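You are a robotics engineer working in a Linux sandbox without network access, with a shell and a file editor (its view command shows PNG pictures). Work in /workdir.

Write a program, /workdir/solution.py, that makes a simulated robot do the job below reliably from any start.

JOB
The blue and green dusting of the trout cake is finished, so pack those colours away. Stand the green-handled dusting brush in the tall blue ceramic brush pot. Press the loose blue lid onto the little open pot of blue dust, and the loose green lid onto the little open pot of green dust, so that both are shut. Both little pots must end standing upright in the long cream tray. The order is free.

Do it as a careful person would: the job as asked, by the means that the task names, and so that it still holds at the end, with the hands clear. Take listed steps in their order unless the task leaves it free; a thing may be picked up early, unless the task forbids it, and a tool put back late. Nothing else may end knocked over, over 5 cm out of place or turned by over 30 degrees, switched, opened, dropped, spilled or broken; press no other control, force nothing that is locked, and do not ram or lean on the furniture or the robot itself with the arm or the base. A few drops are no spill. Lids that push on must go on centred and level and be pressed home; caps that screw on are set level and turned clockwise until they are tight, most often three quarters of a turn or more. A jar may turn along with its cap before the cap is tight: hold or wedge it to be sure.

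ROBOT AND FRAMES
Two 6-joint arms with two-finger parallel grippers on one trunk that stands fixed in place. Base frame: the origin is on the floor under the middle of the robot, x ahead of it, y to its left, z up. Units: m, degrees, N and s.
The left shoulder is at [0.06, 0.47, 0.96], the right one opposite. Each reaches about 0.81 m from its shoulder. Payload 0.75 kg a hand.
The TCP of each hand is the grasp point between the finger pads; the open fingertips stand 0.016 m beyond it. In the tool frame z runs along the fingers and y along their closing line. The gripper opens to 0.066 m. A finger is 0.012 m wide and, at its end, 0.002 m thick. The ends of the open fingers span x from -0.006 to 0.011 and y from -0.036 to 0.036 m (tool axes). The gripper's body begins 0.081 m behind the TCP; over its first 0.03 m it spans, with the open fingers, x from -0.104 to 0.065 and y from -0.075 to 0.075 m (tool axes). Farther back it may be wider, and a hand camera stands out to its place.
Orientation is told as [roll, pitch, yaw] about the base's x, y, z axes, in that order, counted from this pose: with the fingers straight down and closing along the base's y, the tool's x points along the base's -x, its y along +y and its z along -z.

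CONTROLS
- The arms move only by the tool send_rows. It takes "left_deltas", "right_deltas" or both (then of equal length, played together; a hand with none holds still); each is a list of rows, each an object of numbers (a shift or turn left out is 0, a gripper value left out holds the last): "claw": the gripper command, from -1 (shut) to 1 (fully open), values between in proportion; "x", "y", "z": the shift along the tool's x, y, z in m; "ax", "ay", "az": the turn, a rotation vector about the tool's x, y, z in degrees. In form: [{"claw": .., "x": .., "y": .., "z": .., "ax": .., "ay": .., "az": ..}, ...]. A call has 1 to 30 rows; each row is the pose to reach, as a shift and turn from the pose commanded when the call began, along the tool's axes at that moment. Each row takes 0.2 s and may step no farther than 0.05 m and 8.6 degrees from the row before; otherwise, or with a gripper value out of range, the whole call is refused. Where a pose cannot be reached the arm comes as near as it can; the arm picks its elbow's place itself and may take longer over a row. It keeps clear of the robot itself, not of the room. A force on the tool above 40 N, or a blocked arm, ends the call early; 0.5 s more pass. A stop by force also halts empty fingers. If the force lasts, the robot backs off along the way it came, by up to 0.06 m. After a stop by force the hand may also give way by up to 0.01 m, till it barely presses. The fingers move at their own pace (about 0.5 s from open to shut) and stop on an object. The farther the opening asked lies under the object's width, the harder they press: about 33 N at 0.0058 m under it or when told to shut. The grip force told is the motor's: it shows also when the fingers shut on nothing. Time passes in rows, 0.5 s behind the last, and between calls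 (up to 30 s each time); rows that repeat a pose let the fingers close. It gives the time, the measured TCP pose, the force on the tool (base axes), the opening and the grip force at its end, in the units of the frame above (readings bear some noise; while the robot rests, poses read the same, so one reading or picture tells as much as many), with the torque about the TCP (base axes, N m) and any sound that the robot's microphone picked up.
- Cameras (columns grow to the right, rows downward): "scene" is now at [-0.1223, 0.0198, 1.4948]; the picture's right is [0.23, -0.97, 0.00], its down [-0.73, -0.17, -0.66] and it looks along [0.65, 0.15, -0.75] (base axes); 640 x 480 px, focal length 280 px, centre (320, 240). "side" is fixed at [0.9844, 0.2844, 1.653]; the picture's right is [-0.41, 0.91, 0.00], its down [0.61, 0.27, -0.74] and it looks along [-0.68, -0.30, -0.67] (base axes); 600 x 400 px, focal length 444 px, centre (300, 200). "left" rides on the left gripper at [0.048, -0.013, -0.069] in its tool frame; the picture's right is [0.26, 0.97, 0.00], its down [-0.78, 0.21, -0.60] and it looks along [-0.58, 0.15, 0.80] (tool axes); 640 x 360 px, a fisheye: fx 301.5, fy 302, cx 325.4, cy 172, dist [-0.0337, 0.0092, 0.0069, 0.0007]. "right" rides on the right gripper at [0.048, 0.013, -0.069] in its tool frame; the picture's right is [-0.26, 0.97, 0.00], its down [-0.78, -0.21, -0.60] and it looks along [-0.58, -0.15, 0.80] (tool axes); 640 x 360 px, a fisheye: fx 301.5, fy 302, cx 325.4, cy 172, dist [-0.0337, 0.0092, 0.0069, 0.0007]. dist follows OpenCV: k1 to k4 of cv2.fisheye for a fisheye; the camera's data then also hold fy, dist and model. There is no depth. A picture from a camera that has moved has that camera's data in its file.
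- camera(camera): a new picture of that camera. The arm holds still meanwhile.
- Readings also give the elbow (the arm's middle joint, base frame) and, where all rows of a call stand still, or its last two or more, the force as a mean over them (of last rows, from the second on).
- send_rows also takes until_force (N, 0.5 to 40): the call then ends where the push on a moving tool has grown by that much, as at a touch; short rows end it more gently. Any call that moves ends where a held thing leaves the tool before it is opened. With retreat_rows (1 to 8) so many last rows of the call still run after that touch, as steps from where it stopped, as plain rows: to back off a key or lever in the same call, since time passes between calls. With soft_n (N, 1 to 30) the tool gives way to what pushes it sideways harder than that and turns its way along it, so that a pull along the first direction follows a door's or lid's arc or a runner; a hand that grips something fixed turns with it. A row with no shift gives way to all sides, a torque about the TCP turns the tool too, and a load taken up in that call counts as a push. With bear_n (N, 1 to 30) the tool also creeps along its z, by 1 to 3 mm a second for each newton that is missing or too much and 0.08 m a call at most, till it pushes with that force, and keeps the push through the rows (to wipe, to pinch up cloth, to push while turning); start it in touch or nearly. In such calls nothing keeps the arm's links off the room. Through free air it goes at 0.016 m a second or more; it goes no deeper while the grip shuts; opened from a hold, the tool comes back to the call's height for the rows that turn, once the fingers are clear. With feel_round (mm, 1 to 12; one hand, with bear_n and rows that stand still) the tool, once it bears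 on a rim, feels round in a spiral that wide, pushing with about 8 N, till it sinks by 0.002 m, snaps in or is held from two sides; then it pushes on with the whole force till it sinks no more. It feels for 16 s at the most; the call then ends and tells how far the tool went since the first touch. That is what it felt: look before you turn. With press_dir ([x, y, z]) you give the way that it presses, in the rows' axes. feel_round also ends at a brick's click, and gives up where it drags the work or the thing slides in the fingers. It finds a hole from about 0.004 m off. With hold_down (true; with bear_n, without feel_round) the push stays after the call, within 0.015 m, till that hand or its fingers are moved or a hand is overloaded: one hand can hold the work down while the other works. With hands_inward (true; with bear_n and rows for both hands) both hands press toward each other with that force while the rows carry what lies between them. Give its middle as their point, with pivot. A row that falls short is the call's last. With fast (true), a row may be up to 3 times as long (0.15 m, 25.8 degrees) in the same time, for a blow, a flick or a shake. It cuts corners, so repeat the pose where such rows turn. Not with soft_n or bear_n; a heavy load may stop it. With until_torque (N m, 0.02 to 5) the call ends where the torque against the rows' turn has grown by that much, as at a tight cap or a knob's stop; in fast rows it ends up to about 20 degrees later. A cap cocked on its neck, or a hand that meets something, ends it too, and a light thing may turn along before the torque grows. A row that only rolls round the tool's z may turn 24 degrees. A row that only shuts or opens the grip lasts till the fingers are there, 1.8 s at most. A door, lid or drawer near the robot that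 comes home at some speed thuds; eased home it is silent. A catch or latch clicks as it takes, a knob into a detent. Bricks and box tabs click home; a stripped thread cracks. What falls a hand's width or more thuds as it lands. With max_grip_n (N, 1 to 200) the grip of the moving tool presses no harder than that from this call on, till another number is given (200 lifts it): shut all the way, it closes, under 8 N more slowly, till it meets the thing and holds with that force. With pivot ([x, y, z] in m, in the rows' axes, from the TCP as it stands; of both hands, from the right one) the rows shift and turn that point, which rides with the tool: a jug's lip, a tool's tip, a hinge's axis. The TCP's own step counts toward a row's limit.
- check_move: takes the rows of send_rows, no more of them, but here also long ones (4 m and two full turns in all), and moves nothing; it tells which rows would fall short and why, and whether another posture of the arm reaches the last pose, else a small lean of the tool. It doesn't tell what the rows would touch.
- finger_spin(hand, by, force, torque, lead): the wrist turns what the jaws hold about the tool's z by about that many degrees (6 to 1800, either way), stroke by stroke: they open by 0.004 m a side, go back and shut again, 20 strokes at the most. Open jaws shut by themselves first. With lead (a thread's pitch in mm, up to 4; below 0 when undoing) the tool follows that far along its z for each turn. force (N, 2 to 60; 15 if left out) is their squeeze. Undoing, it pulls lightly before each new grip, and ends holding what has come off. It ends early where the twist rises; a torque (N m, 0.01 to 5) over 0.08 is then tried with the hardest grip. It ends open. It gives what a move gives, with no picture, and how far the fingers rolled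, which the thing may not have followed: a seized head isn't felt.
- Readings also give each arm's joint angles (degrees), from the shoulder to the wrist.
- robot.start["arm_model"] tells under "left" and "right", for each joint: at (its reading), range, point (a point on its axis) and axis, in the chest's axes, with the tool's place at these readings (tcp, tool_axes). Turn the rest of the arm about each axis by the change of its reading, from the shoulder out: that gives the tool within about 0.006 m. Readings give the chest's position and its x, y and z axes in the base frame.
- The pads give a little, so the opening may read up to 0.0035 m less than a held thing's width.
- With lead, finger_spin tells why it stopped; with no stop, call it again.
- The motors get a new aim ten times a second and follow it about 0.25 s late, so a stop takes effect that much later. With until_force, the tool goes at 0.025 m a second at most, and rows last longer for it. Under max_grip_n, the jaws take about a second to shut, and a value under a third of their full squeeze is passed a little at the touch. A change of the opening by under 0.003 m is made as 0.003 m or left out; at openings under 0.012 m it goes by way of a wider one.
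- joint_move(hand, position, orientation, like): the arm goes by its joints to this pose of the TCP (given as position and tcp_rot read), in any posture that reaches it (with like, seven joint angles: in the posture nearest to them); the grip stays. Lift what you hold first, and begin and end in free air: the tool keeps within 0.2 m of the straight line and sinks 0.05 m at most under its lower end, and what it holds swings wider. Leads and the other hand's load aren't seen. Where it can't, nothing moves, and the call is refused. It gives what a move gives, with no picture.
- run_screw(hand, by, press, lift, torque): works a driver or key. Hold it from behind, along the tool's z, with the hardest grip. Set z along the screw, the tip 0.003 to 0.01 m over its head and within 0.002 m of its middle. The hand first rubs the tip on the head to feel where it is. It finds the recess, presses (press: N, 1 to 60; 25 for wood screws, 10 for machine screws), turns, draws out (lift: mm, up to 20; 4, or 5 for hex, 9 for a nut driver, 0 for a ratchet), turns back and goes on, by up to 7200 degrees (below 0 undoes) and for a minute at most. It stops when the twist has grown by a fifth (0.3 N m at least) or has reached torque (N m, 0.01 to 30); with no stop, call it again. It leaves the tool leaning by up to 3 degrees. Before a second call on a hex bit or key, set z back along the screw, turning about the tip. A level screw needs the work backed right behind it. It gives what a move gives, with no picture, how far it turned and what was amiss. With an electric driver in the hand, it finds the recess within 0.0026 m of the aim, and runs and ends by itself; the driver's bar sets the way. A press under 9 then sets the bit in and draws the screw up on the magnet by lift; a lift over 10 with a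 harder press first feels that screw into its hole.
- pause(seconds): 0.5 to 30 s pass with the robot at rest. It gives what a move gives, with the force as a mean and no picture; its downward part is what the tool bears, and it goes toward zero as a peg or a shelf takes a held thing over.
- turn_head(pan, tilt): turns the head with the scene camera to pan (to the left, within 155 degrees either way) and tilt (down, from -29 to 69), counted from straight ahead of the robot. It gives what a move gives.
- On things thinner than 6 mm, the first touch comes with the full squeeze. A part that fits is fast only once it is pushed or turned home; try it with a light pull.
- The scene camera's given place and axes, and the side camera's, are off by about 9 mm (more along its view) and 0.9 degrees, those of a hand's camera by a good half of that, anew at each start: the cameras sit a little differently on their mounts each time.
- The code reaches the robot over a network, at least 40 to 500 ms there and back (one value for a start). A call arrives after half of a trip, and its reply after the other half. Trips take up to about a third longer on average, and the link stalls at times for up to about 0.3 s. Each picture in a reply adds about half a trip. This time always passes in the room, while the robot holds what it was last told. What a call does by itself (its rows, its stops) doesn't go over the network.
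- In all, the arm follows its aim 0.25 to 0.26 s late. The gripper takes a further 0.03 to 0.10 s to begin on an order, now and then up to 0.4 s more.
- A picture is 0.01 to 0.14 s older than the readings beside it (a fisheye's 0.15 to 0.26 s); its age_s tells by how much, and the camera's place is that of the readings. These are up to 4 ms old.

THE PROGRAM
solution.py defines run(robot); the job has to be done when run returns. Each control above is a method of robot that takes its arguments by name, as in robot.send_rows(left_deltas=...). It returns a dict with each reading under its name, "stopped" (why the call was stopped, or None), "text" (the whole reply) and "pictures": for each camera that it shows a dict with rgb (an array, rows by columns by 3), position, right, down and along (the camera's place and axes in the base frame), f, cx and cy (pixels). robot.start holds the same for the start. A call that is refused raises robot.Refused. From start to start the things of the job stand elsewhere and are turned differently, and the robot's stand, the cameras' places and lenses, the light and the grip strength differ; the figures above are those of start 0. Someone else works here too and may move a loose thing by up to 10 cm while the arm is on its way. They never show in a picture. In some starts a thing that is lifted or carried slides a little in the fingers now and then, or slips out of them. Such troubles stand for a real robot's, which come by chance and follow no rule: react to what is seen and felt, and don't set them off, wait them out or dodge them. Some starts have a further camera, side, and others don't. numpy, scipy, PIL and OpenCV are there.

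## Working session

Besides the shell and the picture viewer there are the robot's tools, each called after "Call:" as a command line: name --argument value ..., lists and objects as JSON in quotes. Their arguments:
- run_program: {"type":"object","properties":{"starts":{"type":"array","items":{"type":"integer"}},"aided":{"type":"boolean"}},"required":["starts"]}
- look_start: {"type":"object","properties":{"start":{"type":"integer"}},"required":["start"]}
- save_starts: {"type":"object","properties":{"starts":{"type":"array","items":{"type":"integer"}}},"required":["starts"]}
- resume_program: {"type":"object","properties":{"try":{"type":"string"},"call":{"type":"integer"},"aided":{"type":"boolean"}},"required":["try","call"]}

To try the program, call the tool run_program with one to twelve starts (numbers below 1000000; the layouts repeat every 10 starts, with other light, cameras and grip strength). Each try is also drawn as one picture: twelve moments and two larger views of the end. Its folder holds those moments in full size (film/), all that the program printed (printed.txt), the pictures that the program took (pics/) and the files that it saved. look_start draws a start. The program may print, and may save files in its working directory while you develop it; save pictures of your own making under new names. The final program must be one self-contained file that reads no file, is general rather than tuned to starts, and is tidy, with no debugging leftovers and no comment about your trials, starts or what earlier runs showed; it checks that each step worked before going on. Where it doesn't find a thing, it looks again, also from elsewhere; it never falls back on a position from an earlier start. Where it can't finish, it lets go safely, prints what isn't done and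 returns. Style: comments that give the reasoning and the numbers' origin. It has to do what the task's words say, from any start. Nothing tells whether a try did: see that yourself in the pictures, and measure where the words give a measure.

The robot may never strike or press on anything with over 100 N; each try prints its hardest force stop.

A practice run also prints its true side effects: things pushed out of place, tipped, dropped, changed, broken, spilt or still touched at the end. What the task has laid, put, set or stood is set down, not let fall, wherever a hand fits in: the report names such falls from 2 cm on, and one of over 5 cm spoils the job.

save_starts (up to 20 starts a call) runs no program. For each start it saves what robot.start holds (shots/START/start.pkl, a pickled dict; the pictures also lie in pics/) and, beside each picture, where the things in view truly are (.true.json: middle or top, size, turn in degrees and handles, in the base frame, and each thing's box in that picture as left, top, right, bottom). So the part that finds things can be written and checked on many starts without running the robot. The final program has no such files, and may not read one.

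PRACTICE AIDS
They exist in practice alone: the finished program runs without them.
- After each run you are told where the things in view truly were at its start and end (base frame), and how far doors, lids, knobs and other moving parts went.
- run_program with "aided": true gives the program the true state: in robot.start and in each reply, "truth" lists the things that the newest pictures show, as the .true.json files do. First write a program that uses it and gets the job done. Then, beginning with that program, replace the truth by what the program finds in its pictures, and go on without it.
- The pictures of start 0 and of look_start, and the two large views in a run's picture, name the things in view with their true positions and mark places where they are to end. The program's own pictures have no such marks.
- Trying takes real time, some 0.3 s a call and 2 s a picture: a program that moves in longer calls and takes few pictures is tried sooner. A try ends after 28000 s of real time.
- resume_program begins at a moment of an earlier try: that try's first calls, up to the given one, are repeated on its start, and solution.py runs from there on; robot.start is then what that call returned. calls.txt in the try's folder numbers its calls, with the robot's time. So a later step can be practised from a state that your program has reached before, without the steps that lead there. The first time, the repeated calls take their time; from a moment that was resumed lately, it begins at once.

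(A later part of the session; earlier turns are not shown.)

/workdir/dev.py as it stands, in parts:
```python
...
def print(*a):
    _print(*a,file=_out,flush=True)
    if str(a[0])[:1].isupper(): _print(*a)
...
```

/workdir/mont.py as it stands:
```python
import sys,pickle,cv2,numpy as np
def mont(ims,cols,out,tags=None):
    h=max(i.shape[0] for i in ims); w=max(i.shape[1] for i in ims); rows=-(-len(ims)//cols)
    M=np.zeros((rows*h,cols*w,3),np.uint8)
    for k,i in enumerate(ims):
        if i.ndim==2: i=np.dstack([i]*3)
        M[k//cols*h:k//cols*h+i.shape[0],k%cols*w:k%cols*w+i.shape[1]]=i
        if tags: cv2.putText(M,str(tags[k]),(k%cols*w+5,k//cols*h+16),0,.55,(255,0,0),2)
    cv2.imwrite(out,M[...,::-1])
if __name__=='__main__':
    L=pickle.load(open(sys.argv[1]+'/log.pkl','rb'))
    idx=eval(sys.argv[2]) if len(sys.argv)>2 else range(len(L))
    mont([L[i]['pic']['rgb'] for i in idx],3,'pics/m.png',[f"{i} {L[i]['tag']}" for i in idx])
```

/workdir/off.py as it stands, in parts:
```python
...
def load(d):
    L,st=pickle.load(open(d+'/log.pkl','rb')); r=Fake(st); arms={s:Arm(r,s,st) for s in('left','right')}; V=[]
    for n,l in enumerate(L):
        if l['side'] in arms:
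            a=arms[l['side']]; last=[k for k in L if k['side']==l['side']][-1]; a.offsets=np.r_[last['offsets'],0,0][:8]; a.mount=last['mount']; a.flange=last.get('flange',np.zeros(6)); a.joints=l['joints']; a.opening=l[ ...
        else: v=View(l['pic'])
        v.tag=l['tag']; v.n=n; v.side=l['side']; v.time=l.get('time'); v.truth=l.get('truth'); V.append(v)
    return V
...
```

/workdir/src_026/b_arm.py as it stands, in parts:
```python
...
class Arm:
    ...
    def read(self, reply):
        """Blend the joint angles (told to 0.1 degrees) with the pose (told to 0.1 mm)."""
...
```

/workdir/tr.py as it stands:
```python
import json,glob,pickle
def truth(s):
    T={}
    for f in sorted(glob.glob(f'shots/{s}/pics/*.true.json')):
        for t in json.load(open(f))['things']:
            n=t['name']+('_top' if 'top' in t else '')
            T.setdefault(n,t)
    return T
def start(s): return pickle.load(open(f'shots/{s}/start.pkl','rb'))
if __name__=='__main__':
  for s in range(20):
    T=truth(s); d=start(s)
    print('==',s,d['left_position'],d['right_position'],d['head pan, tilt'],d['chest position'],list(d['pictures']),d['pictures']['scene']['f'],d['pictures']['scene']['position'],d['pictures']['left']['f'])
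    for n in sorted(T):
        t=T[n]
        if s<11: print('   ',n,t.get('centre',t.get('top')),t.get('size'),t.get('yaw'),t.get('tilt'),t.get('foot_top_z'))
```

Call:
run_program --starts '[38,48,41,42,43,44,45,46,47,49]' --aided true

```text
start 38: the program ran to its end; ended at 488 s after 237 calls; force stops 0; side effects: none; picture: runs/027_start38/film.png
truly, at the start (base frame, m): dusting brush middle [0.334, -0.058, 0.897], turned -3.0 degrees; brush pot middle [0.401, -0.177, 0.943], turned -115.0 degrees; blue dust pot middle [0.577, -0.051, 0.952], turned 51.0 degrees; pot tray top [0.592, -0.107, 0.893], turned 157.0 degrees; green dust pot middle [0.548, 0.038, 0.952], turned 25.0 degrees; black pot lid middle [0.394, 0.628, 0.918], turned 84.0 degrees; black dust pot middle [0.394, 0.628, 0.904], turned 84.0 degrees; flat brush middle [0.398, -0.302, 0.894], turned -90.0 degrees; pink pot lid middle [0.378, -0.35, 0.893], turned 84.0 degrees; yellow dust pot middle [0.403, 0.718, 0.904], turned 84.0 degrees; green pot lid middle [0.5, 0.075, 0.941], turned 84.0 degrees; pink dust pot middle [0.321, -0.47, 0.905], turned 104.0 degrees; pot tray middle [0.592, -0.107, 0.897], turned 157.0 degrees; trout cake middle [0.597, 0.183, 0.978], turned 109.0 degrees; work sheet middle [0.403, -0.453, 0.89], its own corners [[0.542, -0.657, 0.891], [0.554, -0.257, 0.891], [0.264, -0.249, 0.89], [0.252, -0.649, 0.89]], 100% lying open; blue pot lid middle [0.603, -0.005, 0.941], turned 84.0 degrees
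truly, at the end (base frame, m): dusting brush middle [0.415, -0.163, 0.988], turned -10.0 degrees; brush pot middle [0.401, -0.177, 0.943], turned -115.0 degrees; blue dust pot middle [0.61, -0.134, 0.908], turned 45.0 degrees; green dust pot middle [0.66, -0.123, 0.908], turned 9.0 degrees; pink dust pot middle [0.321, -0.47, 0.905], turned 104.0 degrees; work sheet middle [0.403, -0.453, 0.89], its own corners [[0.542, -0.657, 0.891], [0.554, -0.257, 0.891], [0.264, -0.249, 0.89], [0.252, -0.649, 0.89]], 100% lying open; black pot lid middle [0.394, 0.628, 0.918], turned 84.0 degrees; pink pot lid middle [0.378, -0.35, 0.893], turned 84.0 degrees; mixing dish middle [0.459, -0.443, 0.898], turned 84.0 degrees; black dust pot middle [0.394, 0.628, 0.904], turned 84.0 degrees; flat brush middle [0.398, -0.302, 0.894], turned -90.0 degrees; yellow dust pot middle [0.403, 0.718, 0.904], turned 84.0 degrees; trout cake middle [0.597, 0.183, 0.978], turned 109.0 degrees; white pot lid middle [0.411, 0.797, 0.918], turned 84.0 degrees; water glass middle [0.58, 0.68, 0.928], turned 84.0 degrees; white dust pot middle [0.411, 0.797, 0.904], turned 84.0 degrees
truly, parts that move: wooden turntable turns from 0 (shut) to 360 (open) degrees: -0 at the start, -0.8 to 0.1 on the way, -0.6 at the end
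Both pots are shut and stand in the tray; the brush stands in its pot.

start 48: the program ran to its end; ended at 426 s after 223 calls; force stops 0; side effects: none; picture: runs/027_start48/film.png
truly, at the start (base frame, m): dusting brush middle [0.353, 0.141, 0.898], turned -3.0 degrees; brush pot middle [0.421, 0.022, 0.944], turned -115.0 degrees; blue dust pot middle [0.596, 0.148, 0.953], turned 51.0 degrees; pot tray top [0.612, 0.092, 0.894], turned 157.0 degrees; green dust pot middle [0.568, 0.237, 0.953], turned 25.0 degrees; green pot lid middle [0.52, 0.274, 0.942], turned 84.0 degrees; pink dust pot middle [0.341, -0.271, 0.906], turned 104.0 degrees; work sheet middle [0.423, -0.254, 0.891], its own corners [[0.562, -0.458, 0.892], [0.573, -0.058, 0.892], [0.284, -0.05, 0.891], [0.272, -0.45, 0.891]], 100% lying open; trout cake middle [0.617, 0.382, 0.979], turned 109.0 degrees; mixing dish middle [0.479, -0.244, 0.899], turned 84.0 degrees; wooden turntable middle [0.584, 0.409, 0.918], turned to -0.0 degrees (shut 0.0, open 360.0); blue pot lid middle [0.623, 0.194, 0.942], turned 84.0 degrees; cake board middle [0.629, 0.383, 0.933], turned 109.0 degrees; pink pot lid middle [0.398, -0.151, 0.894], turned 84.0 degrees
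truly, at the end (base frame, m): dusting brush middle [0.441, 0.019, 0.989], turned -112.0 degrees; brush pot middle [0.421, 0.022, 0.944], turned -115.0 degrees; blue dust pot middle [0.653, 0.075, 0.909], turned 49.0 degrees; pot tray top [0.612, 0.092, 0.894], turned 157.0 degrees; green dust pot middle [0.606, 0.06, 0.909], turned -6.0 degrees; pink dust pot middle [0.341, -0.271, 0.906], turned 104.0 degrees; trout cake middle [0.617, 0.383, 0.979], turned 111.0 degrees; work sheet middle [0.423, -0.254, 0.891], its own corners [[0.562, -0.458, 0.892], [0.573, -0.058, 0.892], [0.284, -0.05, 0.891], [0.272, -0.45, 0.891]], 100% lying open; wooden turntable middle [0.584, 0.409, 0.918], turned to 1.3 degrees (shut 0.0, open 360.0); mixing dish middle [0.479, -0.244, 0.899], turned 84.0 degrees; cake board middle [0.629, 0.384, 0.933], turned 111.0 degrees; pink pot lid middle [0.398, -0.151, 0.894], turned 84.0 degrees
truly, parts that move: wooden turntable turns from 0 (shut) to 360 (open) degrees: -0 at the start, -0 to 1.4 on the way, 1.3 at the end
Both pots are shut and stand in the tray; the brush stands in its pot.

start 41: the program ran to its end; ended at 408 s after 224 calls; force stops 0; side effects: none; picture: runs/027_start41/film.png
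truly, at the start (base frame, m): dusting brush middle [0.365, 0.174, 0.898], turned 9.0 degrees; brush pot middle [0.45, 0.065, 0.944], turned -174.0 degrees; blue dust pot middle [0.602, 0.23, 0.954], turned 63.0 degrees; pot tray top [0.616, 0.185, 0.895], turned 111.0 degrees; green dust pot middle [0.556, 0.311, 0.954], turned 37.0 degrees; green pot lid middle [0.502, 0.338, 0.942], turned 96.0 degrees; pink dust pot middle [0.436, -0.232, 0.906], turned 116.0 degrees; blue pot lid middle [0.618, 0.28, 0.942], turned 96.0 degrees; trout cake middle [0.574, 0.463, 0.98], turned 121.0 degrees; work sheet middle [0.513, -0.199, 0.892], its own corners [[0.691, -0.37, 0.892], [0.621, 0.023, 0.892], [0.336, -0.027, 0.892], [0.405, -0.421, 0.892]], 100% lying open
truly, at the end (base frame, m): dusting brush middle [0.469, 0.057, 0.989], turned -99.0 degrees; brush pot middle [0.45, 0.065, 0.944], turned -174.0 degrees; blue dust pot middle [0.658, 0.151, 0.91], turned 39.0 degrees; pot tray top [0.616, 0.185, 0.895], turned 111.0 degrees; green dust pot middle [0.62, 0.113, 0.91], turned 23.0 degrees; trout cake middle [0.574, 0.463, 0.98], turned 121.0 degrees; wooden turntable middle [0.537, 0.482, 0.919], turned to -0.1 degrees (shut 0.0, open 360.0); cake board middle [0.586, 0.466, 0.934], turned 121.0 degrees; pink dust pot middle [0.436, -0.232, 0.906], turned 116.0 degrees; work sheet middle [0.513, -0.199, 0.892], its own corners [[0.691, -0.37, 0.892], [0.621, 0.023, 0.892], [0.336, -0.027, 0.892], [0.405, -0.421, 0.892]], 100% lying open
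truly, parts that move: wooden turntable turns from 0 (shut) to 360 (open) degrees: -0 at the start, -0.3 to 0.4 on the way, -0.1 at the end
Both pots are shut and stand in the tray; the brush stands in its pot.

start 42: the program ran to its end; ended at 456 s after 225 calls; force stops 0; side effects: none; picture: runs/027_start42/film.png
truly, at the start (base frame, m): dusting brush middle [0.323, -0.557, 0.916], turned -2.0 degrees; brush pot middle [0.316, -0.694, 0.962], turned 85.0 degrees; blue dust pot middle [0.566, -0.547, 0.972], turned 52.0 degrees; pot tray top [0.549, -0.624, 0.913], turned 110.0 degrees; green dust pot middle [0.536, -0.458, 0.972], turned 26.0 degrees; teal pot lid middle [0.393, 0.378, 0.937], turned 85.0 degrees; teal dust pot middle [0.393, 0.378, 0.924], turned 85.0 degrees; white pot lid middle [0.386, 0.299, 0.937], turned 85.0 degrees; white dust pot middle [0.386, 0.299, 0.924], turned 85.0 degrees; yellow pot lid middle [0.379, 0.219, 0.937], turned 85.0 degrees; green pot lid middle [0.487, -0.422, 0.96], turned 85.0 degrees; yellow dust pot middle [0.379, 0.219, 0.924], turned 85.0 degrees; ramekin middle [0.578, 0.443, 0.933], turned 85.0 degrees; trout cake middle [0.582, -0.312, 0.998], turned 110.0 degrees; sponge middle [0.578, 0.313, 0.926]; wooden turntable middle [0.549, -0.287, 0.937], turned to -0.0 degrees (shut 0.0, open 360.0)
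truly, at the end (base frame, m): dusting brush middle [0.324, -0.678, 1.007], turned -37.0 degrees; brush pot middle [0.315, -0.697, 0.962], turned 87.0 degrees; blue dust pot middle [0.592, -0.685, 0.928], turned 41.0 degrees; pot tray top [0.549, -0.624, 0.913], turned 110.0 degrees; green dust pot middle [0.548, -0.651, 0.928], turned 5.0 degrees; teal pot lid middle [0.393, 0.378, 0.937], turned 85.0 degrees; teal dust pot middle [0.393, 0.378, 0.924], turned 85.0 degrees; white pot lid middle [0.386, 0.299, 0.937], turned 85.0 degrees; white dust pot middle [0.386, 0.299, 0.924], turned 85.0 degrees; yellow pot lid middle [0.379, 0.219, 0.937], turned 85.0 degrees; yellow dust pot middle [0.379, 0.219, 0.924], turned 85.0 degrees; trout cake middle [0.583, -0.311, 0.998], turned 112.0 degrees; ramekin middle [0.578, 0.443, 0.933], turned 85.0 degrees; green pot lid middle [0.548, -0.651, 0.941], turned 45.0 degrees; wooden turntable middle [0.549, -0.287, 0.937], turned to 1.9 degrees (shut 0.0, open 360.0); pot tray middle [0.549, -0.624, 0.917], turned 110.0 degrees
truly, parts that move: wooden turntable turns from 0 (shut) to 360 (open) degrees: -0 at the start, -0 to 1.9 on the way, 1.9 at the end
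Both pots are shut and stand in the tray; the brush stands in its pot.

start 43: the program ran to its end; ended at 539 s after 248 calls; force stops 0; side effects: none; picture: runs/027_start43/film.png
truly, at the start (base frame, m): dusting brush middle [0.391, 0.134, 0.916], turned 2.0 degrees; brush pot middle [0.392, -0.004, 0.962], turned 89.0 degrees; blue dust pot middle [0.633, 0.158, 0.971], turned 56.0 degrees; pot tray top [0.563, 0.104, 0.912], turned -74.0 degrees; green dust pot middle [0.597, 0.245, 0.971], turned 30.0 degrees; pink dust pot middle [0.41, -0.279, 0.924], turned 109.0 degrees; green pot lid middle [0.547, 0.278, 0.96], turned 89.0 degrees; work sheet middle [0.49, -0.256, 0.909], its own corners [[0.644, -0.449, 0.91], [0.625, -0.049, 0.91], [0.336, -0.063, 0.909], [0.355, -0.462, 0.909]], 100% lying open; trout cake middle [0.635, 0.393, 0.997], turned 114.0 degrees; wooden turntable middle [0.6, 0.417, 0.936], turned to -0.0 degrees (shut 0.0, open 360.0); mixing dish middle [0.545, -0.242, 0.917], turned 89.0 degrees; pot tray middle [0.563, 0.104, 0.916], turned -74.0 degrees; blue pot lid middle [0.655, 0.206, 0.96], turned 89.0 degrees; pink pot lid middle [0.457, -0.155, 0.912], turned 89.0 degrees; cake board middle [0.647, 0.395, 0.951], turned 114.0 degrees
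truly, at the end (base frame, m): dusting brush middle [0.411, -0.01, 1.007], turned -95.0 degrees; brush pot middle [0.392, -0.004, 0.962], turned 89.0 degrees; blue dust pot middle [0.605, 0.037, 0.927], turned 35.0 degrees; pot tray top [0.563, 0.104, 0.912], turned -74.0 degrees; green dust pot middle [0.554, 0.06, 0.927], turned 52.0 degrees; pink dust pot middle [0.41, -0.279, 0.924], turned 109.0 degrees; trout cake middle [0.635, 0.392, 0.997], turned 112.0 degrees; wooden turntable middle [0.6, 0.417, 0.936], turned to -1.4 degrees (shut 0.0, open 360.0); work sheet middle [0.49, -0.256, 0.909], its own corners [[0.644, -0.449, 0.91], [0.625, -0.049, 0.91], [0.336, -0.063, 0.909], [0.355, -0.462, 0.909]], 100% lying open; cake board middle [0.646, 0.394, 0.951], turned 112.0 degrees; mixing dish middle [0.545, -0.242, 0.917], turned 89.0 degrees; pink pot lid middle [0.457, -0.155, 0.912], turned 89.0 degrees
truly, parts that move: wooden turntable turns from 0 (shut) to 360 (open) degrees: -0 at the start, -1.6 to 0.8 on the way, -1.4 at the end
Both pots are shut and stand in the tray; the brush stands in its pot.

start 44: the program ran to its end; ended at 446 s after 226 calls; force stops 0; side effects: none; picture: runs/027_start44/film.png
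truly, at the start (base frame, m): dusting brush middle [0.325, 0.21, 0.898], turned 6.0 degrees; brush pot middle [0.336, 0.073, 0.944], turned 93.0 degrees; blue dust pot middle [0.564, 0.252, 0.954], turned 60.0 degrees; pot tray top [0.515, 0.155, 0.895], turned -161.0 degrees; green dust pot middle [0.522, 0.336, 0.954], turned 34.0 degrees; green pot lid middle [0.47, 0.365, 0.942], turned 93.0 degrees; blue pot lid middle [0.583, 0.301, 0.942], turned 93.0 degrees; pink dust pot middle [0.374, -0.201, 0.906], turned 113.0 degrees; trout cake middle [0.549, 0.487, 0.979], turned 118.0 degrees; pot tray middle [0.515, 0.155, 0.899], turned -161.0 degrees; wooden turntable middle [0.512, 0.508, 0.919], turned to -0.0 degrees (shut 0.0, open 360.0); cake board middle [0.561, 0.489, 0.934], turned 118.0 degrees; work sheet middle [0.453, -0.171, 0.892], its own corners [[0.621, -0.352, 0.892], [0.572, 0.045, 0.892], [0.285, 0.009, 0.892], [0.334, -0.388, 0.892]], 100% lying open; flat brush middle [0.426, -0.023, 0.895], turned -81.0 degrees
truly, at the end (base frame, m): dusting brush middle [0.356, 0.066, 0.989], turned -98.0 degrees; brush pot middle [0.336, 0.071, 0.944], turned 93.0 degrees; blue dust pot middle [0.528, 0.14, 0.91], turned 49.0 degrees; pot tray top [0.515, 0.155, 0.895], turned -161.0 degrees; green dust pot middle [0.473, 0.141, 0.91], turned 5.0 degrees; trout cake middle [0.549, 0.488, 0.979], turned 120.0 degrees; wooden turntable middle [0.512, 0.508, 0.919], turned to 1.5 degrees (shut 0.0, open 360.0); cake board middle [0.561, 0.491, 0.934], turned 120.0 degrees; pink dust pot middle [0.374, -0.201, 0.906], turned 113.0 degrees; work sheet middle [0.453, -0.171, 0.892], its own corners [[0.621, -0.352, 0.892], [0.572, 0.045, 0.892],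 [0.285, 0.009, 0.892], [0.334, -0.388, 0.892]], 100% lying open; green pot lid middle [0.473, 0.141, 0.923], turned 27.0 degrees
truly, parts that move: wooden turntable turns from 0 (shut) to 360 (open) degrees: -0 at the start, -0 to 1.8 on the way, 1.5 at the end
Both pots are shut and stand in the tray; the brush stands in its pot.

start 45: the program ran to its end; ended at 436 s after 226 calls; force stops 0; side effects: none; picture: runs/027_start45/film.png
truly, at the start (base frame, m): dusting brush middle [0.328, 0.214, 0.91], turned 10.0 degrees; brush pot middle [0.348, 0.078, 0.956], turned 97.0 degrees; blue dust pot middle [0.564, 0.272, 0.965], turned 64.0 degrees; pot tray top [0.609, 0.208, 0.906], turned -34.0 degrees; green dust pot middle [0.517, 0.353, 0.965], turned 38.0 degrees; green pot lid middle [0.463, 0.379, 0.954], turned 97.0 degrees; trout cake middle [0.534, 0.505, 0.991], turned 122.0 degrees; pink dust pot middle [0.404, -0.192, 0.918], turned 117.0 degrees; blue pot lid middle [0.58, 0.322, 0.954], turned 97.0 degrees; wooden turntable middle [0.496, 0.524, 0.93], turned to -0.0 degrees (shut 0.0, open 360.0); cake board middle [0.545, 0.508, 0.945], turned 122.0 degrees; work sheet middle [0.48, -0.158, 0.903], its own corners [[0.66, -0.328, 0.904], [0.586, 0.065, 0.904], [0.301, 0.012, 0.903], [0.375, -0.381, 0.903]], 100% lying open
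truly, at the end (base frame, m): dusting brush middle [0.369, 0.075, 1.001], turned -103.0 degrees; brush pot middle [0.348, 0.077, 0.956], turned 97.0 degrees; blue dust pot middle [0.603, 0.192, 0.921], turned 59.0 degrees; pot tray top [0.609, 0.207, 0.906], turned -34.0 degrees; green dust pot middle [0.651, 0.18, 0.921], turned 27.0 degrees; trout cake middle [0.534, 0.505, 0.991], turned 122.0 degrees; wooden turntable middle [0.496, 0.524, 0.93], turned to 0.7 degrees (shut 0.0, open 360.0); cake board middle [0.546, 0.509, 0.945], turned 122.0 degrees; pink dust pot middle [0.404, -0.192, 0.918], turned 117.0 degrees; work sheet middle [0.48, -0.158, 0.903], its own corners [[0.66, -0.328, 0.904], [0.586, 0.065, 0.904], [0.301, 0.012, 0.903], [0.375, -0.381, 0.903]], 100% lying open
truly, parts that move: wooden turntable turns from 0 (shut) to 360 (open) degrees: -0 at the start, -0 to 0.7 on the way, 0.7 at the end
Both pots are shut and stand in the tray; the brush stands in its pot.

start 46: the program ran to its end; ended at 436 s after 225 calls; force stops 0; side effects: none; picture: runs/027_start46/film.png
truly, at the start (base frame, m): dusting brush middle [0.409, 0.204, 0.911], turned 1.0 degrees; brush pot middle [0.41, 0.067, 0.957], turned 89.0 degrees; blue dust pot middle [0.651, 0.227, 0.967], turned 56.0 degrees; pot tray top [0.595, 0.146, 0.908], turned -159.0 degrees; green dust pot middle [0.616, 0.314, 0.967], turned 30.0 degrees; pink dust pot middle [0.426, -0.209, 0.919], turned 109.0 degrees; green pot lid middle [0.566, 0.348, 0.955], turned 89.0 degrees; work sheet middle [0.507, -0.186, 0.905], its own corners [[0.66, -0.38, 0.906], [0.643, 0.02, 0.905], [0.353, 0.007, 0.905], [0.371, -0.392, 0.905]], 100% lying open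; pot tray middle [0.595, 0.146, 0.912], turned -159.0 degrees; flat brush middle [0.491, -0.036, 0.909], turned -85.0 degrees
truly, at the end (base frame, m): dusting brush middle [0.429, 0.062, 1.002], turned -114.0 degrees; brush pot middle [0.409, 0.066, 0.957], turned 90.0 degrees; blue dust pot middle [0.539, 0.098, 0.923], turned 1.0 degrees; pot tray top [0.595, 0.146, 0.908], turned -159.0 degrees; green dust pot middle [0.562, 0.15, 0.923], turned 13.0 degrees; trout cake middle [0.655, 0.463, 0.993], turned 115.0 degrees; pink dust pot middle [0.426, -0.209, 0.919], turned 109.0 degrees; wooden turntable middle [0.619, 0.486, 0.932], turned to 1.0 degrees (shut 0.0, open 360.0); cake board middle [0.667, 0.465, 0.947], turned 115.0 degrees; work sheet middle [0.507, -0.186, 0.905], its own corners [[0.66, -0.38, 0.906], [0.643, 0.02, 0.905], [0.353, 0.007, 0.905], [0.371, -0.392, 0.905]], 100% lying open
truly, parts that move: wooden turntable turns from 0 (shut) to 360 (open) degrees: -0 at the start, -0 to 1.1 on the way, 1 at the end
Both pots are shut and stand in the tray; the brush stands in its pot.

start 47: the program ran to its end; ended at 406 s after 227 calls; force stops 0; side effects: none; picture: runs/027_start47/film.png
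truly, at the start (base frame, m): dusting brush middle [0.42, 0.216, 0.913], turned 0.0 degrees; brush pot middle [0.418, 0.079, 0.959], turned 87.0 degrees; blue dust pot middle [0.662, 0.235, 0.969], turned 54.0 degrees; pot tray top [0.663, 0.177, 0.91], turned 12.0 degrees; green dust pot middle [0.629, 0.323, 0.969], turned 28.0 degrees; pink dust pot middle [0.43, -0.197, 0.921], turned 107.0 degrees; green pot lid middle [0.579, 0.357, 0.957], turned 87.0 degrees; work sheet middle [0.511, -0.175, 0.907], its own corners [[0.661, -0.372, 0.907], [0.651, 0.028, 0.907], [0.361, 0.021, 0.907], [0.371, -0.379, 0.907]], 100% lying open
truly, at the end (base frame, m): dusting brush middle [0.438, 0.075, 1.004], turned -115.0 degrees; brush pot middle [0.418, 0.079, 0.959], turned 88.0 degrees; blue dust pot middle [0.646, 0.143, 0.925], turned 26.0 degrees; pot tray top [0.663, 0.177, 0.91], turned 12.0 degrees; green dust pot middle [0.592, 0.136, 0.925], turned 60.0 degrees; trout cake middle [0.67, 0.47, 0.995], turned 112.0 degrees; pink dust pot middle [0.43, -0.197, 0.921], turned 107.0 degrees; wooden turntable middle [0.636, 0.495, 0.934], turned to -0.4 degrees (shut 0.0, open 360.0); cake board middle [0.682, 0.471, 0.949], turned 112.0 degrees; work sheet middle [0.511, -0.175, 0.907], its own corners [[0.661, -0.372, 0.907], [0.651, 0.028, 0.907], [0.361, 0.021, 0.907], [0.371, -0.379, 0.907]], 100% lying open
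truly, parts that move: wooden turntable turns from 0 (shut) to 360 (open) degrees: -0 at the start, -0.5 to 0.3 on the way, -0.4 at the end
Both pots are shut and stand in the tray; the brush stands in its pot.

start 49: the program ran to its end; ended at 416 s after 225 calls; force stops 0; side effects: none; picture: runs/027_start49/film.png
truly, at the start (base frame, m): dusting brush middle [0.341, 0.157, 0.905], turned 4.0 degrees; brush pot middle [0.347, 0.019, 0.951], turned 91.0 degrees; blue dust pot middle [0.581, 0.191, 0.961], turned 58.0 degrees; pot tray top [0.53, 0.104, 0.902], turned 79.0 degrees; green dust pot middle [0.542, 0.276, 0.961], turned 32.0 degrees; green pot lid middle [0.491, 0.307, 0.949], turned 91.0 degrees; pink dust pot middle [0.376, -0.255, 0.913], turned 111.0 degrees; trout cake middle [0.574, 0.426, 0.986], turned 116.0 degrees; blue pot lid middle [0.602, 0.239, 0.949], turned 91.0 degrees; work sheet middle [0.456, -0.229, 0.899], its own corners [[0.618, -0.415, 0.899], [0.582, -0.017, 0.899], [0.294, -0.042, 0.899], [0.329, -0.441, 0.899]], 100% lying open; wooden turntable middle [0.538, 0.448, 0.926], turned to -0.0 degrees (shut 0.0, open 360.0); cake board middle [0.586, 0.428, 0.941], turned 116.0 degrees; pot tray middle [0.53, 0.104, 0.906], turned 79.0 degrees; mixing dish middle [0.51, -0.213, 0.906], turned 91.0 degrees; pink pot lid middle [0.419, -0.129, 0.902], turned 91.0 degrees
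truly, at the end (base frame, m): dusting brush middle [0.366, 0.009, 0.996], turned -137.0 degrees; brush pot middle [0.348, 0.017, 0.951], turned 91.0 degrees; blue dust pot middle [0.505, 0.098, 0.917], turned 48.0 degrees; pot tray top [0.53, 0.104, 0.902], turned 79.0 degrees; green dust pot middle [0.505, 0.05, 0.917], turned 10.0 degrees; trout cake middle [0.574, 0.427, 0.986], turned 118.0 degrees; wooden turntable middle [0.538, 0.448, 0.926], turned to 1.5 degrees (shut 0.0, open 360.0); pink dust pot middle [0.376, -0.255, 0.913], turned 111.0 degrees; cake board middle [0.586, 0.429, 0.941], turned 118.0 degrees; work sheet middle [0.456, -0.229, 0.899], its own corners [[0.618, -0.415, 0.899], [0.582, -0.017, 0.899], [0.294, -0.042, 0.899], [0.329, -0.441, 0.899]], 100% lying open; mixing dish middle [0.51, -0.213, 0.906], turned 91.0 degrees
truly, parts that move: wooden turntable turns from 0 (shut) to 360 (open) degrees: -0 at the start, -0 to 1.7 on the way, 1.5 at the end
Both pots are shut and stand in the tray; the brush stands in its pot.
```

```bash
cd /workdir && cp -r src src_027 && cat > st.py <<'EOF'
import sys,re,numpy as np
for d in sys.argv[1:]:
    t=open(d+'/dev.txt').read(); out=[]
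    for part in re.split('== ',t):
        if part.startswith('shut'):
            out.append(part.split()[1][0]+str(set(re.findall(r'lean (\d+)',part)[:1])).strip("{}'")+':'+' '.join(f'{a}/{b}' for a,b in zip(re.findall(r'seat t .*\n(?:\s+TRUE lid-pot \[([-\d.]+, [-\d.]+))?',part),re.findall(r'rise ([\d.]+)',part))).replace(', ',',')+' p'+','.join(re.findall(r'press (\d+) .*snap',part)))
    F=lambda r:[float(x) for x in re.findall(r,t)] or [-1]
    print(d.split('start')[1],*out,'| spot',min(F(r'spot .* 0\.0\d+ \[.*\] ([\d.]+)')),'fit',min(F(r'fit .*\] ([\d.]+)')),'take',min(F(r'take .*\] ([\d.]+)')),'tray',min(F(r'tray .*\] [-\d.]+ ([\d.]+)')),'board',min(F(r'board .*\] [-\d.]+ ([\d.]+)')),'jar',min(F(r'\njar .*\] ([\d.]+)')),'brush',F(r'\nbrush .*\] [-\d.]+ ([\d.]+)')[-1],re.findall(r'in jar (\[.*\])',t)[-1].replace('np.int64',''),'touch',len(re.findall('   touch',t)),*re.findall('Trouble.*',t))
EOF
python3 st.py runs/027_start*; grep -v '^  spot\|^press' runs/027_start43/dev.txt | cut -c1-150 | sed -n 7,90p
```

```text
38 g50:0.0,0.0/25.2 p20 b54:0.0,0.0/26.1 p20 | spot 0.46 fit 0.35 take 0.63 tray 0.45 board 0.28 jar 0.27 brush 0.92 [(532), (600), (0)] touch 5
41 g11:0.0,0.0/26.0 p25 b22:0.0,0.0/25.6 p14 | spot 0.54 fit 0.78 take 0.82 tray 0.29 board 0.35 jar 0.37 brush 0.95 [(0), (593), (527)] touch 5
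42 g10:0.0,0.0/26.3 p20 b11:0.0,0.0/25.3 p14 | spot 0.44 fit 0.74 take 0.79 tray 0.5 board 0.2 jar 0.45 brush 0.89 [(234), (164), (0)] touch 5
43 g22:0.6,1.3/28.4 1.9,0.7/28.3 -0.4,0.9/28.5 0.0,0.0/26.1 p25 b34:0.0,0.0/25.9 p14 | spot 0.49 fit 0.82 take 0.75 tray 0.42 board 0.37 jar 0.57 brush 0.91 [(40), (603), (616)] touch 5
44 g11:1.0,0.3/26.3 p25 b14:0.0,0.0/26.1 p14 | spot 0.52 fit 0.76 take 0.74 tray 0.65 board 0.3 jar 0.66 brush 0.93 [(101), (518), (534)] touch 6
45 g11:0.0,0.0/26.2 p25 b15:0.0,0.0/25.9 p25 | spot 0.49 fit 0.79 take 0.76 tray 0.44 board 0.34 jar 0.58 brush 0.91 [(0), (530), (553)] touch 5
46 g18:1.0,0.2/25.7 p14 b34:0.0,0.0/26.3 p14 | spot 0.46 fit 0.77 take 0.69 tray 0.66 board 0.35 jar 0.61 brush 0.91 [(0), (576), (585)] touch 5
47 g22:0.0,0.0/25.7 p20 b34:0.0,0.0/26.2 p20 | spot 0.41 fit 0.74 take 0.69 tray 0.47 board 0.36 jar 0.65 brush 0.91 [(0), (556), (575)] touch 5
48 g14:0.0,0.0/26.0 p14 b30:0.0,0.0/25.6 p20 | spot 0.56 fit 0.64 take 0.69 tray 0.5 board 0.34 jar 0.7 brush 0.94 [(22), (559), (577)] touch 5
49 g10:0.0,0.0/26.4 p20 b23:0.0,0.0/26.2 p20 | spot 0.52 fit 0.8 take 0.76 tray 0.34 board 0.3 jar 0.63 brush 0.91 [(0), (598), (613)] touch 5
jar [401.3, 3.1, 909.0] 0.78 view 6
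tray [570.0, 114.0, 923.0] 107.5 0.53 view 6
== shut green 84.2
  fit the green open pot [603.1, 254.9, 959.1] 0.97 view 21
  fit the green lid [552.3, 287.6, 958.2] 0.88 view 24
take the green lid [0.1, 0.3, 0.0] 0.75 view 27
   touch [1.3, -1.1, 0.7] 3.0
down t 134.4 [1.3, -0.7, 1.0] D [0.0, -0.2, -0.4, -0.1, 0.0, 0.1] F [-10.0, 6.0, 0.0] w 0.041 0.3
grip t 136.2 [0.0, 0.0, 0.0] D [0.0, -0.2, -0.4, -0.1, 0.0, 0.1] F [-6.0, 3.0, 2.0] w 0.0324 33.1
held [0.8, 0.0, 0.7] [-0.9, -0.1, 1.4] 0.78 lean 22 view 28
held [-0.9, -0.1, 1.4] [-0.4, -0.1, 1.1] 0.84 lean 24 view 29
  fit the green open pot [605.3, 255.0, 958.2] 0.98 view 29
over 2 [2.7, -0.2, -23.0]
seat t 149.9 [-0.3, 1.4, 3.9] D [-0.1, -0.1, -0.6, 0.4, 0.1, -0.3] F [-9.0, 3.0, 1.0] w 0.0324 32.6
     TRUE lid-pot [0.6, 1.3, 17.0] 0 pot [0.599, 0.245, 0.971] 0 0.6
push rise 28.4 t 152.3 [-0.3, 1.5, 3.7] D [0.1, 0.2, -0.4, -0.2, 0.4, -0.0] F [1.0, 0.0, 7.0] w 0.0324 32.9
     TRUE lid-pot [0.6, 1.3, 17.0] 0 pot [0.599, 0.245, 0.971] 0 0.5
held [-0.9, -0.1, 1.4] [0.2, -0.3, 0.9] 0.67 lean 25 view 31
  fit the green open pot [604.5, 255.2, 958.2] 0.94 view 31
over 2 [-1.5, 0.1, -25.3]
seat t 163.1 [-0.8, -0.0, 3.5] D [-0.1, -0.1, 0.3, 0.1, 0.3, 0.0] F [3.0, -2.0, 8.0] w 0.0324 33.0
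     TRUE lid-pot [1.9, 0.7, 17.0] 0 pot [0.597, 0.245, 0.971] 1 -0.0
push rise 28.3 t 165.4 [-0.8, -0.0, 3.5] D [-0.0, 0.3, -0.3, 0.0, 0.3, 0.0] F [-1.0, -0.0, 7.0] w 0.0324 33.7
     TRUE lid-pot [1.9, 0.7, 17.0] 1 pot [0.597, 0.245, 0.971] 1 -0.0
held [-0.9, -0.1, 1.4] [-0.3, -0.2, 1.0] 0.88 lean 25 view 33
  fit the green open pot [601.3, 255.5, 958.2] 0.93 view 33
over 2 [-5.1, -0.7, -21.8]
seat t 177.9 [-0.8, 0.7, 3.9] D [-0.0, 0.3, -0.4, 0.1, 0.1, 0.1] F [-4.0, 1.0, 6.0] w 0.0324 33.4
     TRUE lid-pot [-0.4, 0.9, 17.0] 1 pot [0.595, 0.245, 0.971] 1 -0.8
push rise 28.5 t 180.2 [-0.5, 0.7, 3.8] D [-0.0, 0.2, -0.3, 0.1, 0.4, 0.0] F [-1.0, 0.0, 7.0] w 0.0324 33.1
     TRUE lid-pot [-0.4, 0.9, 17.0] 1 pot [0.595, 0.245, 0.971] 1 -0.7
held [-0.9, -0.1, 1.4] [-0.4, -0.2, 1.0] 0.88 lean 24 view 35
  fit the green open pot [600.6, 255.4, 958.3] 0.96 view 35
over 3 [-0.1, -0.5, -23.8]
seat t 193.9 [-1.5, -0.4, 1.6] D [-0.2, -0.2, 0.0, 0.4, -0.3, -0.1] F [4.0, -2.0, 8.0] w 0.0324 32.9
     TRUE lid-pot [0.0, 0.0, 15.0] 2 pot [0.593, 0.245, 0.971] 1 -1.2
push rise 26.1 t 196.2 [-1.2, -0.3, 1.4] D [0.0, 0.3, -0.4, 0.0, 0.5, 0.0] F [1.0, -1.0, 8.0] w 0.0324 33.1
     TRUE lid-pot [0.0, 0.0, 15.0] 2 pot [0.594, 0.245, 0.971] 1 -1.1
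== stow green 212.2
board [650.5, 403.7, 957.0] 113.375 0.37
tray [572.9, 112.4, 923.0] 107.0 0.6 view 38
  known [572.9, 112.4, 923.0] 107.0 0.6
  fit the green shut pot [599.5, 255.5, 958.8] 0.87 view 41
plan [560.5, 70.9, 912.0] [5.7, 11.1] [38]
take the green shut pot [0.1, 0.0, 0.0] 0.81 view 44
down t 251.3 [0.2, 0.4, 21.4] D [-0.1, -0.4, -0.1, 0.0, -0.3, 0.1] F [2.0, -2.0, 5.0] w 0.041 0.0
grip t 253.0 [0.0, 0.0, 0.0] D [-0.0, -0.4, -0.1, -0.1, -0.3, 0.2] F [1.0, -1.0, 5.0] w 0.0328 33.0
held [13.3, -0.0, 16.8] [13.6, -0.0, 16.5] 0.81 lean 38 view 45
   touch [2.1, -1.3, 2.9] 3.0
set t 266.6 [2.7, 0.5, 3.1] D [0.0, -0.3, -0.4, 0.1, 0.1, 0.1] F [-7.0, 7.0, 3.0] w 0.0328 33.3
     TRUE lid-pot [0.0, 0.0, 14.0] 0 pot [0.554, 0.06, 0.927] 0 -1.1
  fit the green shut pot [563.1, 69.0, 914.7] 0.92 view 46
== shut blue 285.8
  fit the blue open pot [634.4, 168.1, 959.6] 0.94 view 49
  fit the blue lid [657.5, 215.8, 959.1] 0.98 view 52
take the blue lid [-0.1, -0.0, -0.0] 0.9 view 55
   touch [0.0, 0.5, 0.7] 3.0
down t 324.0 [-0.2, 0.5, 0.7] D [0.0, -0.3, -0.3, 0.0, -0.1, -0.0] F [-13.0, 6.0, 0.0] w 0.0406 0.0
grip t 325.7 [0.0, 0.0, 0.0] D [0.0, -0.3, -0.3, -0.1, -0.0, 0.0] F [-16.0, 7.0, -0.0] w 0.032 33.4
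held [0.3, -0.0, 0.7] [0.2, -0.2, 0.7] 0.81 lean 34 view 56
held [0.2, -0.2, 0.7] [0.6, -0.6, 0.3] 0.91 lean 36 view 57
  fit the blue open pot [635.2, 168.2, 959.1] 0.95 view 57
over 3 [0.6, 1.1, -21.7]
seat t 340.6 [-1.1, 0.6, 1.4] D [-0.0, -0.3, -0.9, 0.1, 0.2, 0.1] F [-15.0, 8.0, -3.0] w 0.032 32.6
     TRUE lid-pot [0.0, 0.0, 15.0] 0 pot [0.629, 0.158, 0.971] 0 -1.0
push rise 25.9 t 342.9 [-1.5, 0.4, 1.2] D [0.0, 0.0, -0.2, 0.0, 0.2, -0.0] F [-6.0, 3.0, 4.0] w 0.032 32.7
     TRUE lid-pot [0.0, 0.0, 15.0] 0 pot [0.628, 0.158, 0.971] 0 -1.1
== stow blue 354.4
board [652.2, 404.7, 957.0] 113.0 0.37
tray [573.0, 111.7, 923.0] 107.0 0.51 view 60
  known [573.0, 111.7, 923.0] 107.0 0.51
  fit the blue shut pot [634.1, 169.2, 959.5] 0.88 view 63
plan [611.3, 48.2, 912.0] [4.9, 14.5] [42]
take the blue shut pot [-0.1, 0.6, 0.0] 0.75 view 66
down t 393.5 [-0.3, 0.6, 21.7] D [-0.0, -0.1, -0.6, 0.2, 0.3, 0.0] F [4.0, -2.0, 7.0] w 0.041 0.0
grip t 395.2 [0.0, 0.0, 0.0] D [-0.0, -0.1, -0.6, 0.1, 0.3, 0.0] F [2.0, -1.0, 6.0] w 0.032 33.4
held [14.2, -0.0, 16.1] [14.5, -0.3, 15.8] 0.76 lean 42 view 67
   touch [1.6, -0.5, 3.4] 3.0
set t 407.0 [1.8, 0.4, 3.4] D [0.1, -0.5, 0.0, -0.1, -0.3, 0.1] F [3.0, -3.0, 6.0] w 0.032 33.0
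     TRUE lid-pot [0.0, 0.0, 14.0] 0 pot [0.605, 0.037, 0.927] 0 -1.4
  fit the blue shut pot [613.6, 46.9, 915.5] 0.82 view 68
== stand_brush 423.9
jar [403.6, 5.0, 909.0] 0.64 view 71
in jar [np.int64(0), np.int64(0), np.int64(0)] view 71
```

```bash
cd /workdir && for d in runs/02[0167]_start*; do [ -f $d/dev.txt ] && echo -n "${d#runs/}: " && grep '^set t\|^in t' $d/dev.txt | sed 's/^\(\w*\) t [0-9.]* \(\[[^]]*\]\).* w \([0-9.]*\).*/\1\2\3/' | tr -d ' ' | tr '\n' ' ' && echo; done; grep -A2 '     q ' runs/027_start4[13]/dev.txt | cut -c1-260; cat > /tmp/v.py <<'EOF'
import sys; sys.path.insert(0,'/workdir')
from off import *
ims=[]
for s in (38,41,42,43,48,47):
    V=load(f'runs/027_start{s}'); v=[v for v in V if v.tag.endswith('.stand_brush')][-1]; ims.append(np.ascontiguousarray(v.rgb[::-1,::-1]))
mont(ims,3,'pics/m.png')
EOF
python3 /tmp/v.py
```

```text
020_start22: set[0.9,1.0,2.1]0.0326 set[1.7,0.5,2.1]0.0326 in[-0.1,-0.9,-0.5]0.0096 
020_start24: set[1.4,-0.2,1.5]0.0325 set[1.4,-0.6,1.6]0.0324 in[2.2,1.2,0.8]0.0092 
020_start25: set[1.3,0.0,2.6]0.0327 set[0.8,1.4,2.9]0.0327 
020_start26: set[0.7,-0.0,2.1]0.0328 set[1.0,1.1,2.1]0.0324 in[-0.7,-0.3,2.8]0.0092 
020_start27: set[3.3,0.1,4.0]0.032 set[1.2,-0.1,5.5]0.032 
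020_start28: set[0.8,-1.3,1.2]0.0328 set[0.5,-0.3,0.2]0.0324 in[0.2,-0.2,1.2]0.0094 in[1.5,1.2,6.1]0.0094 
020_start29: set[1.4,0.5,2.7]0.0325 set[0.4,0.4,3.4]0.0322 in[0.1,-0.5,0.9]0.0095 
021_start30: set[0.2,0.9,0.7]0.0322 set[0.4,0.3,0.5]0.0326 in[-0.0,0.5,-0.4]0.0095 
021_start31: set[1.9,-0.5,2.0]0.0324 set[0.5,0.2,2.2]0.0327 in[-0.6,-0.4,0.8]0.0095 
021_start32: set[-0.4,-0.9,1.6]0.0322 set[0.4,-1.0,2.2]0.0322 
021_start33: set[1.0,-0.8,2.8]0.0323 set[2.3,-0.0,3.7]0.0327 in[0.2,-0.2,-0.7]0.0092 
021_start34: set[1.2,0.3,1.7]0.0326 set[-0.3,0.3,1.7]0.0324 in[-0.0,0.2,1.4]0.0095 
021_start35: set[1.7,-0.4,2.4]0.0326 set[1.1,-0.5,4.2]0.0326 in[-0.0,-0.7,-0.1]0.0095 
021_start36: set[-0.5,-0.6,2.2]0.0323 set[0.9,0.2,1.9]0.0327 in[1.8,-1.4,3.7]0.0096 
021_start37: set[3.0,-0.5,2.3]0.0321 in[0.2,0.1,1.2]0.0092 
021_start38: 
021_start39: set[2.1,0.2,3.5]0.0326 set[1.0,-0.8,3.6]0.0322 in[-0.1,0.2,0.4]0.0094 
026_start31: set[0.7,0.0,1.8]0.0327 set[0.6,-0.1,1.9]0.0321 in[-0.4,0.2,-0.7]0.0092 
026_start32: set[0.1,-0.7,2.5]0.0325 set[1.3,-1.0,1.7]0.0325 in[0.8,-0.9,0.9]0.0095 
026_start33: set[0.7,-0.0,3.1]0.0323 set[0.7,0.3,3.6]0.0323 in[0.3,0.3,0.3]0.0096 
026_start37: set[0.8,-0.6,2.0]0.0323 set[0.6,0.1,2.0]0.0321 in[-0.4,-0.5,1.9]0.0095 
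026_start38: set[0.1,0.2,1.2]0.0326 set[0.4,-0.3,1.6]0.0322 in[0.4,2.1,6.4]0.0093 
026_start40: set[1.2,0.6,0.2]0.0328 set[0.2,-0.2,0.5]0.032 in[-1.0,-0.6,-0.9]0.0096 
026_start48: set[0.9,0.4,3.3]0.0322 set[0.3,0.6,2.8]0.0322 in[0.1,-0.5,0.7]0.0093 
026_start55: set[0.7,-0.5,2.7]0.0325 set[1.3,0.2,2.6]0.0321 in[0.9,-0.7,-0.4]0.0095 
027_start38: set[0.3,0.1,0.8]0.0322 set[0.9,-0.1,1.2]0.0323 in[1.3,-0.8,5.3]0.0092 
027_start41: set[1.4,0.2,1.7]0.0326 set[1.1,-0.5,2.3]0.0326 in[0.5,-1.0,-1.4]0.0094 
027_start42: set[1.6,-0.4,2.2]0.0325 set[0.6,0.2,2.4]0.0323 in[-0.4,-0.9,1.0]0.0095 
027_start43: set[2.7,0.5,3.1]0.0328 set[1.8,0.4,3.4]0.032 in[0.2,-0.3,0.9]0.0094 
027_start44: set[0.4,0.3,1.9]0.0326 set[0.8,0.7,2.1]0.0324 in[0.8,-1.4,1.1]0.0096 
027_start45: set[0.8,-0.7,2.7]0.0328 set[1.4,0.0,2.3]0.0328 in[0.9,-0.3,0.6]0.0094 
027_start46: set[1.4,-0.8,2.2]0.0326 set[0.1,0.8,2.2]0.0322 in[-1.6,-0.3,4.9]0.0096 
027_start47: set[0.4,-1.8,2.4]0.0326 set[-0.2,0.0,1.7]0.0321 in[-0.3,0.3,1.8]0.0095 
027_start48: set[0.8,-0.4,2.6]0.0325 set[0.3,0.0,4.6]0.0322 in[0.3,-0.4,0.7]0.0093 
027_start49: set[1.9,-0.3,3.5]0.0327 set[0.1,-0.9,2.9]0.0327 in[1.3,-0.7,3.0]0.0097 
runs/027_start41/dev.txt:     q [  55.   19.   62.  -32.   63. -139.]
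runs/027_start41/dev.txt-     TRUE {'name': 'dusting brush', 'centre': [0.467, 0.06, 1.11], 'size': [0.021, 0.02, 0.205], 'yaw': -99.0, 'tilt': 170, 'foot_top_z': [1.008, 1.213]} [0.45, 0.065, 0.944]
runs/027_start41/dev.txt-in t 373.1 [0.5, -1.0, -1.4] D [0.1, -0.5, 0.1, -0.2, -0.2, 0.1] F [3.0, -4.0, 8.0] w 0.0094 32.7
runs/027_start41/dev.txt:     q [  56.   18.   85.  -42.   46. -122.]
runs/027_start41/dev.txt-     TRUE {'name': 'dusting brush', 'centre': [0.457, 0.063, 0.999], 'size': [0.021, 0.02, 0.205], 'yaw': -99.0, 'tilt': 170, 'foot_top_z': [0.896, 1.102]} [0.45, 0.065, 0.944]
runs/027_start41/dev.txt-jar [452.6, 66.5, 892.4] 0.37 view 75
--
runs/027_start43/dev.txt:     q [  64.   28.   44.  -32.   76. -132.]
runs/027_start43/dev.txt-     TRUE {'name': 'dusting brush', 'centre': [0.41, -0.007, 1.127], 'size': [0.021, 0.02, 0.205], 'yaw': -96.0, 'tilt': 170, 'foot_top_z': [1.024, 1.229]} [0.392, -0.004, 0.962]
runs/027_start43/dev.txt-in t 497.7 [0.2, -0.3, 0.9] D [0.2, -0.4, 0.1, -0.6, -0.2, 0.3] F [2.0, -3.0, 6.0] w 0.0094 32.5
runs/027_start43/dev.txt:     q [  65.   23.   73.  -40.   57. -115.]
runs/027_start43/dev.txt-     TRUE {'name': 'dusting brush', 'centre': [0.4, -0.005, 1.017], 'size': [0.021, 0.02, 0.205], 'yaw': -96.0, 'tilt': 170, 'foot_top_z': [0.915, 1.12]} [0.392, -0.004, 0.962]
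runs/027_start43/dev.txt-jar [404.2, 5.0, 909.0] 0.57 view 82
```

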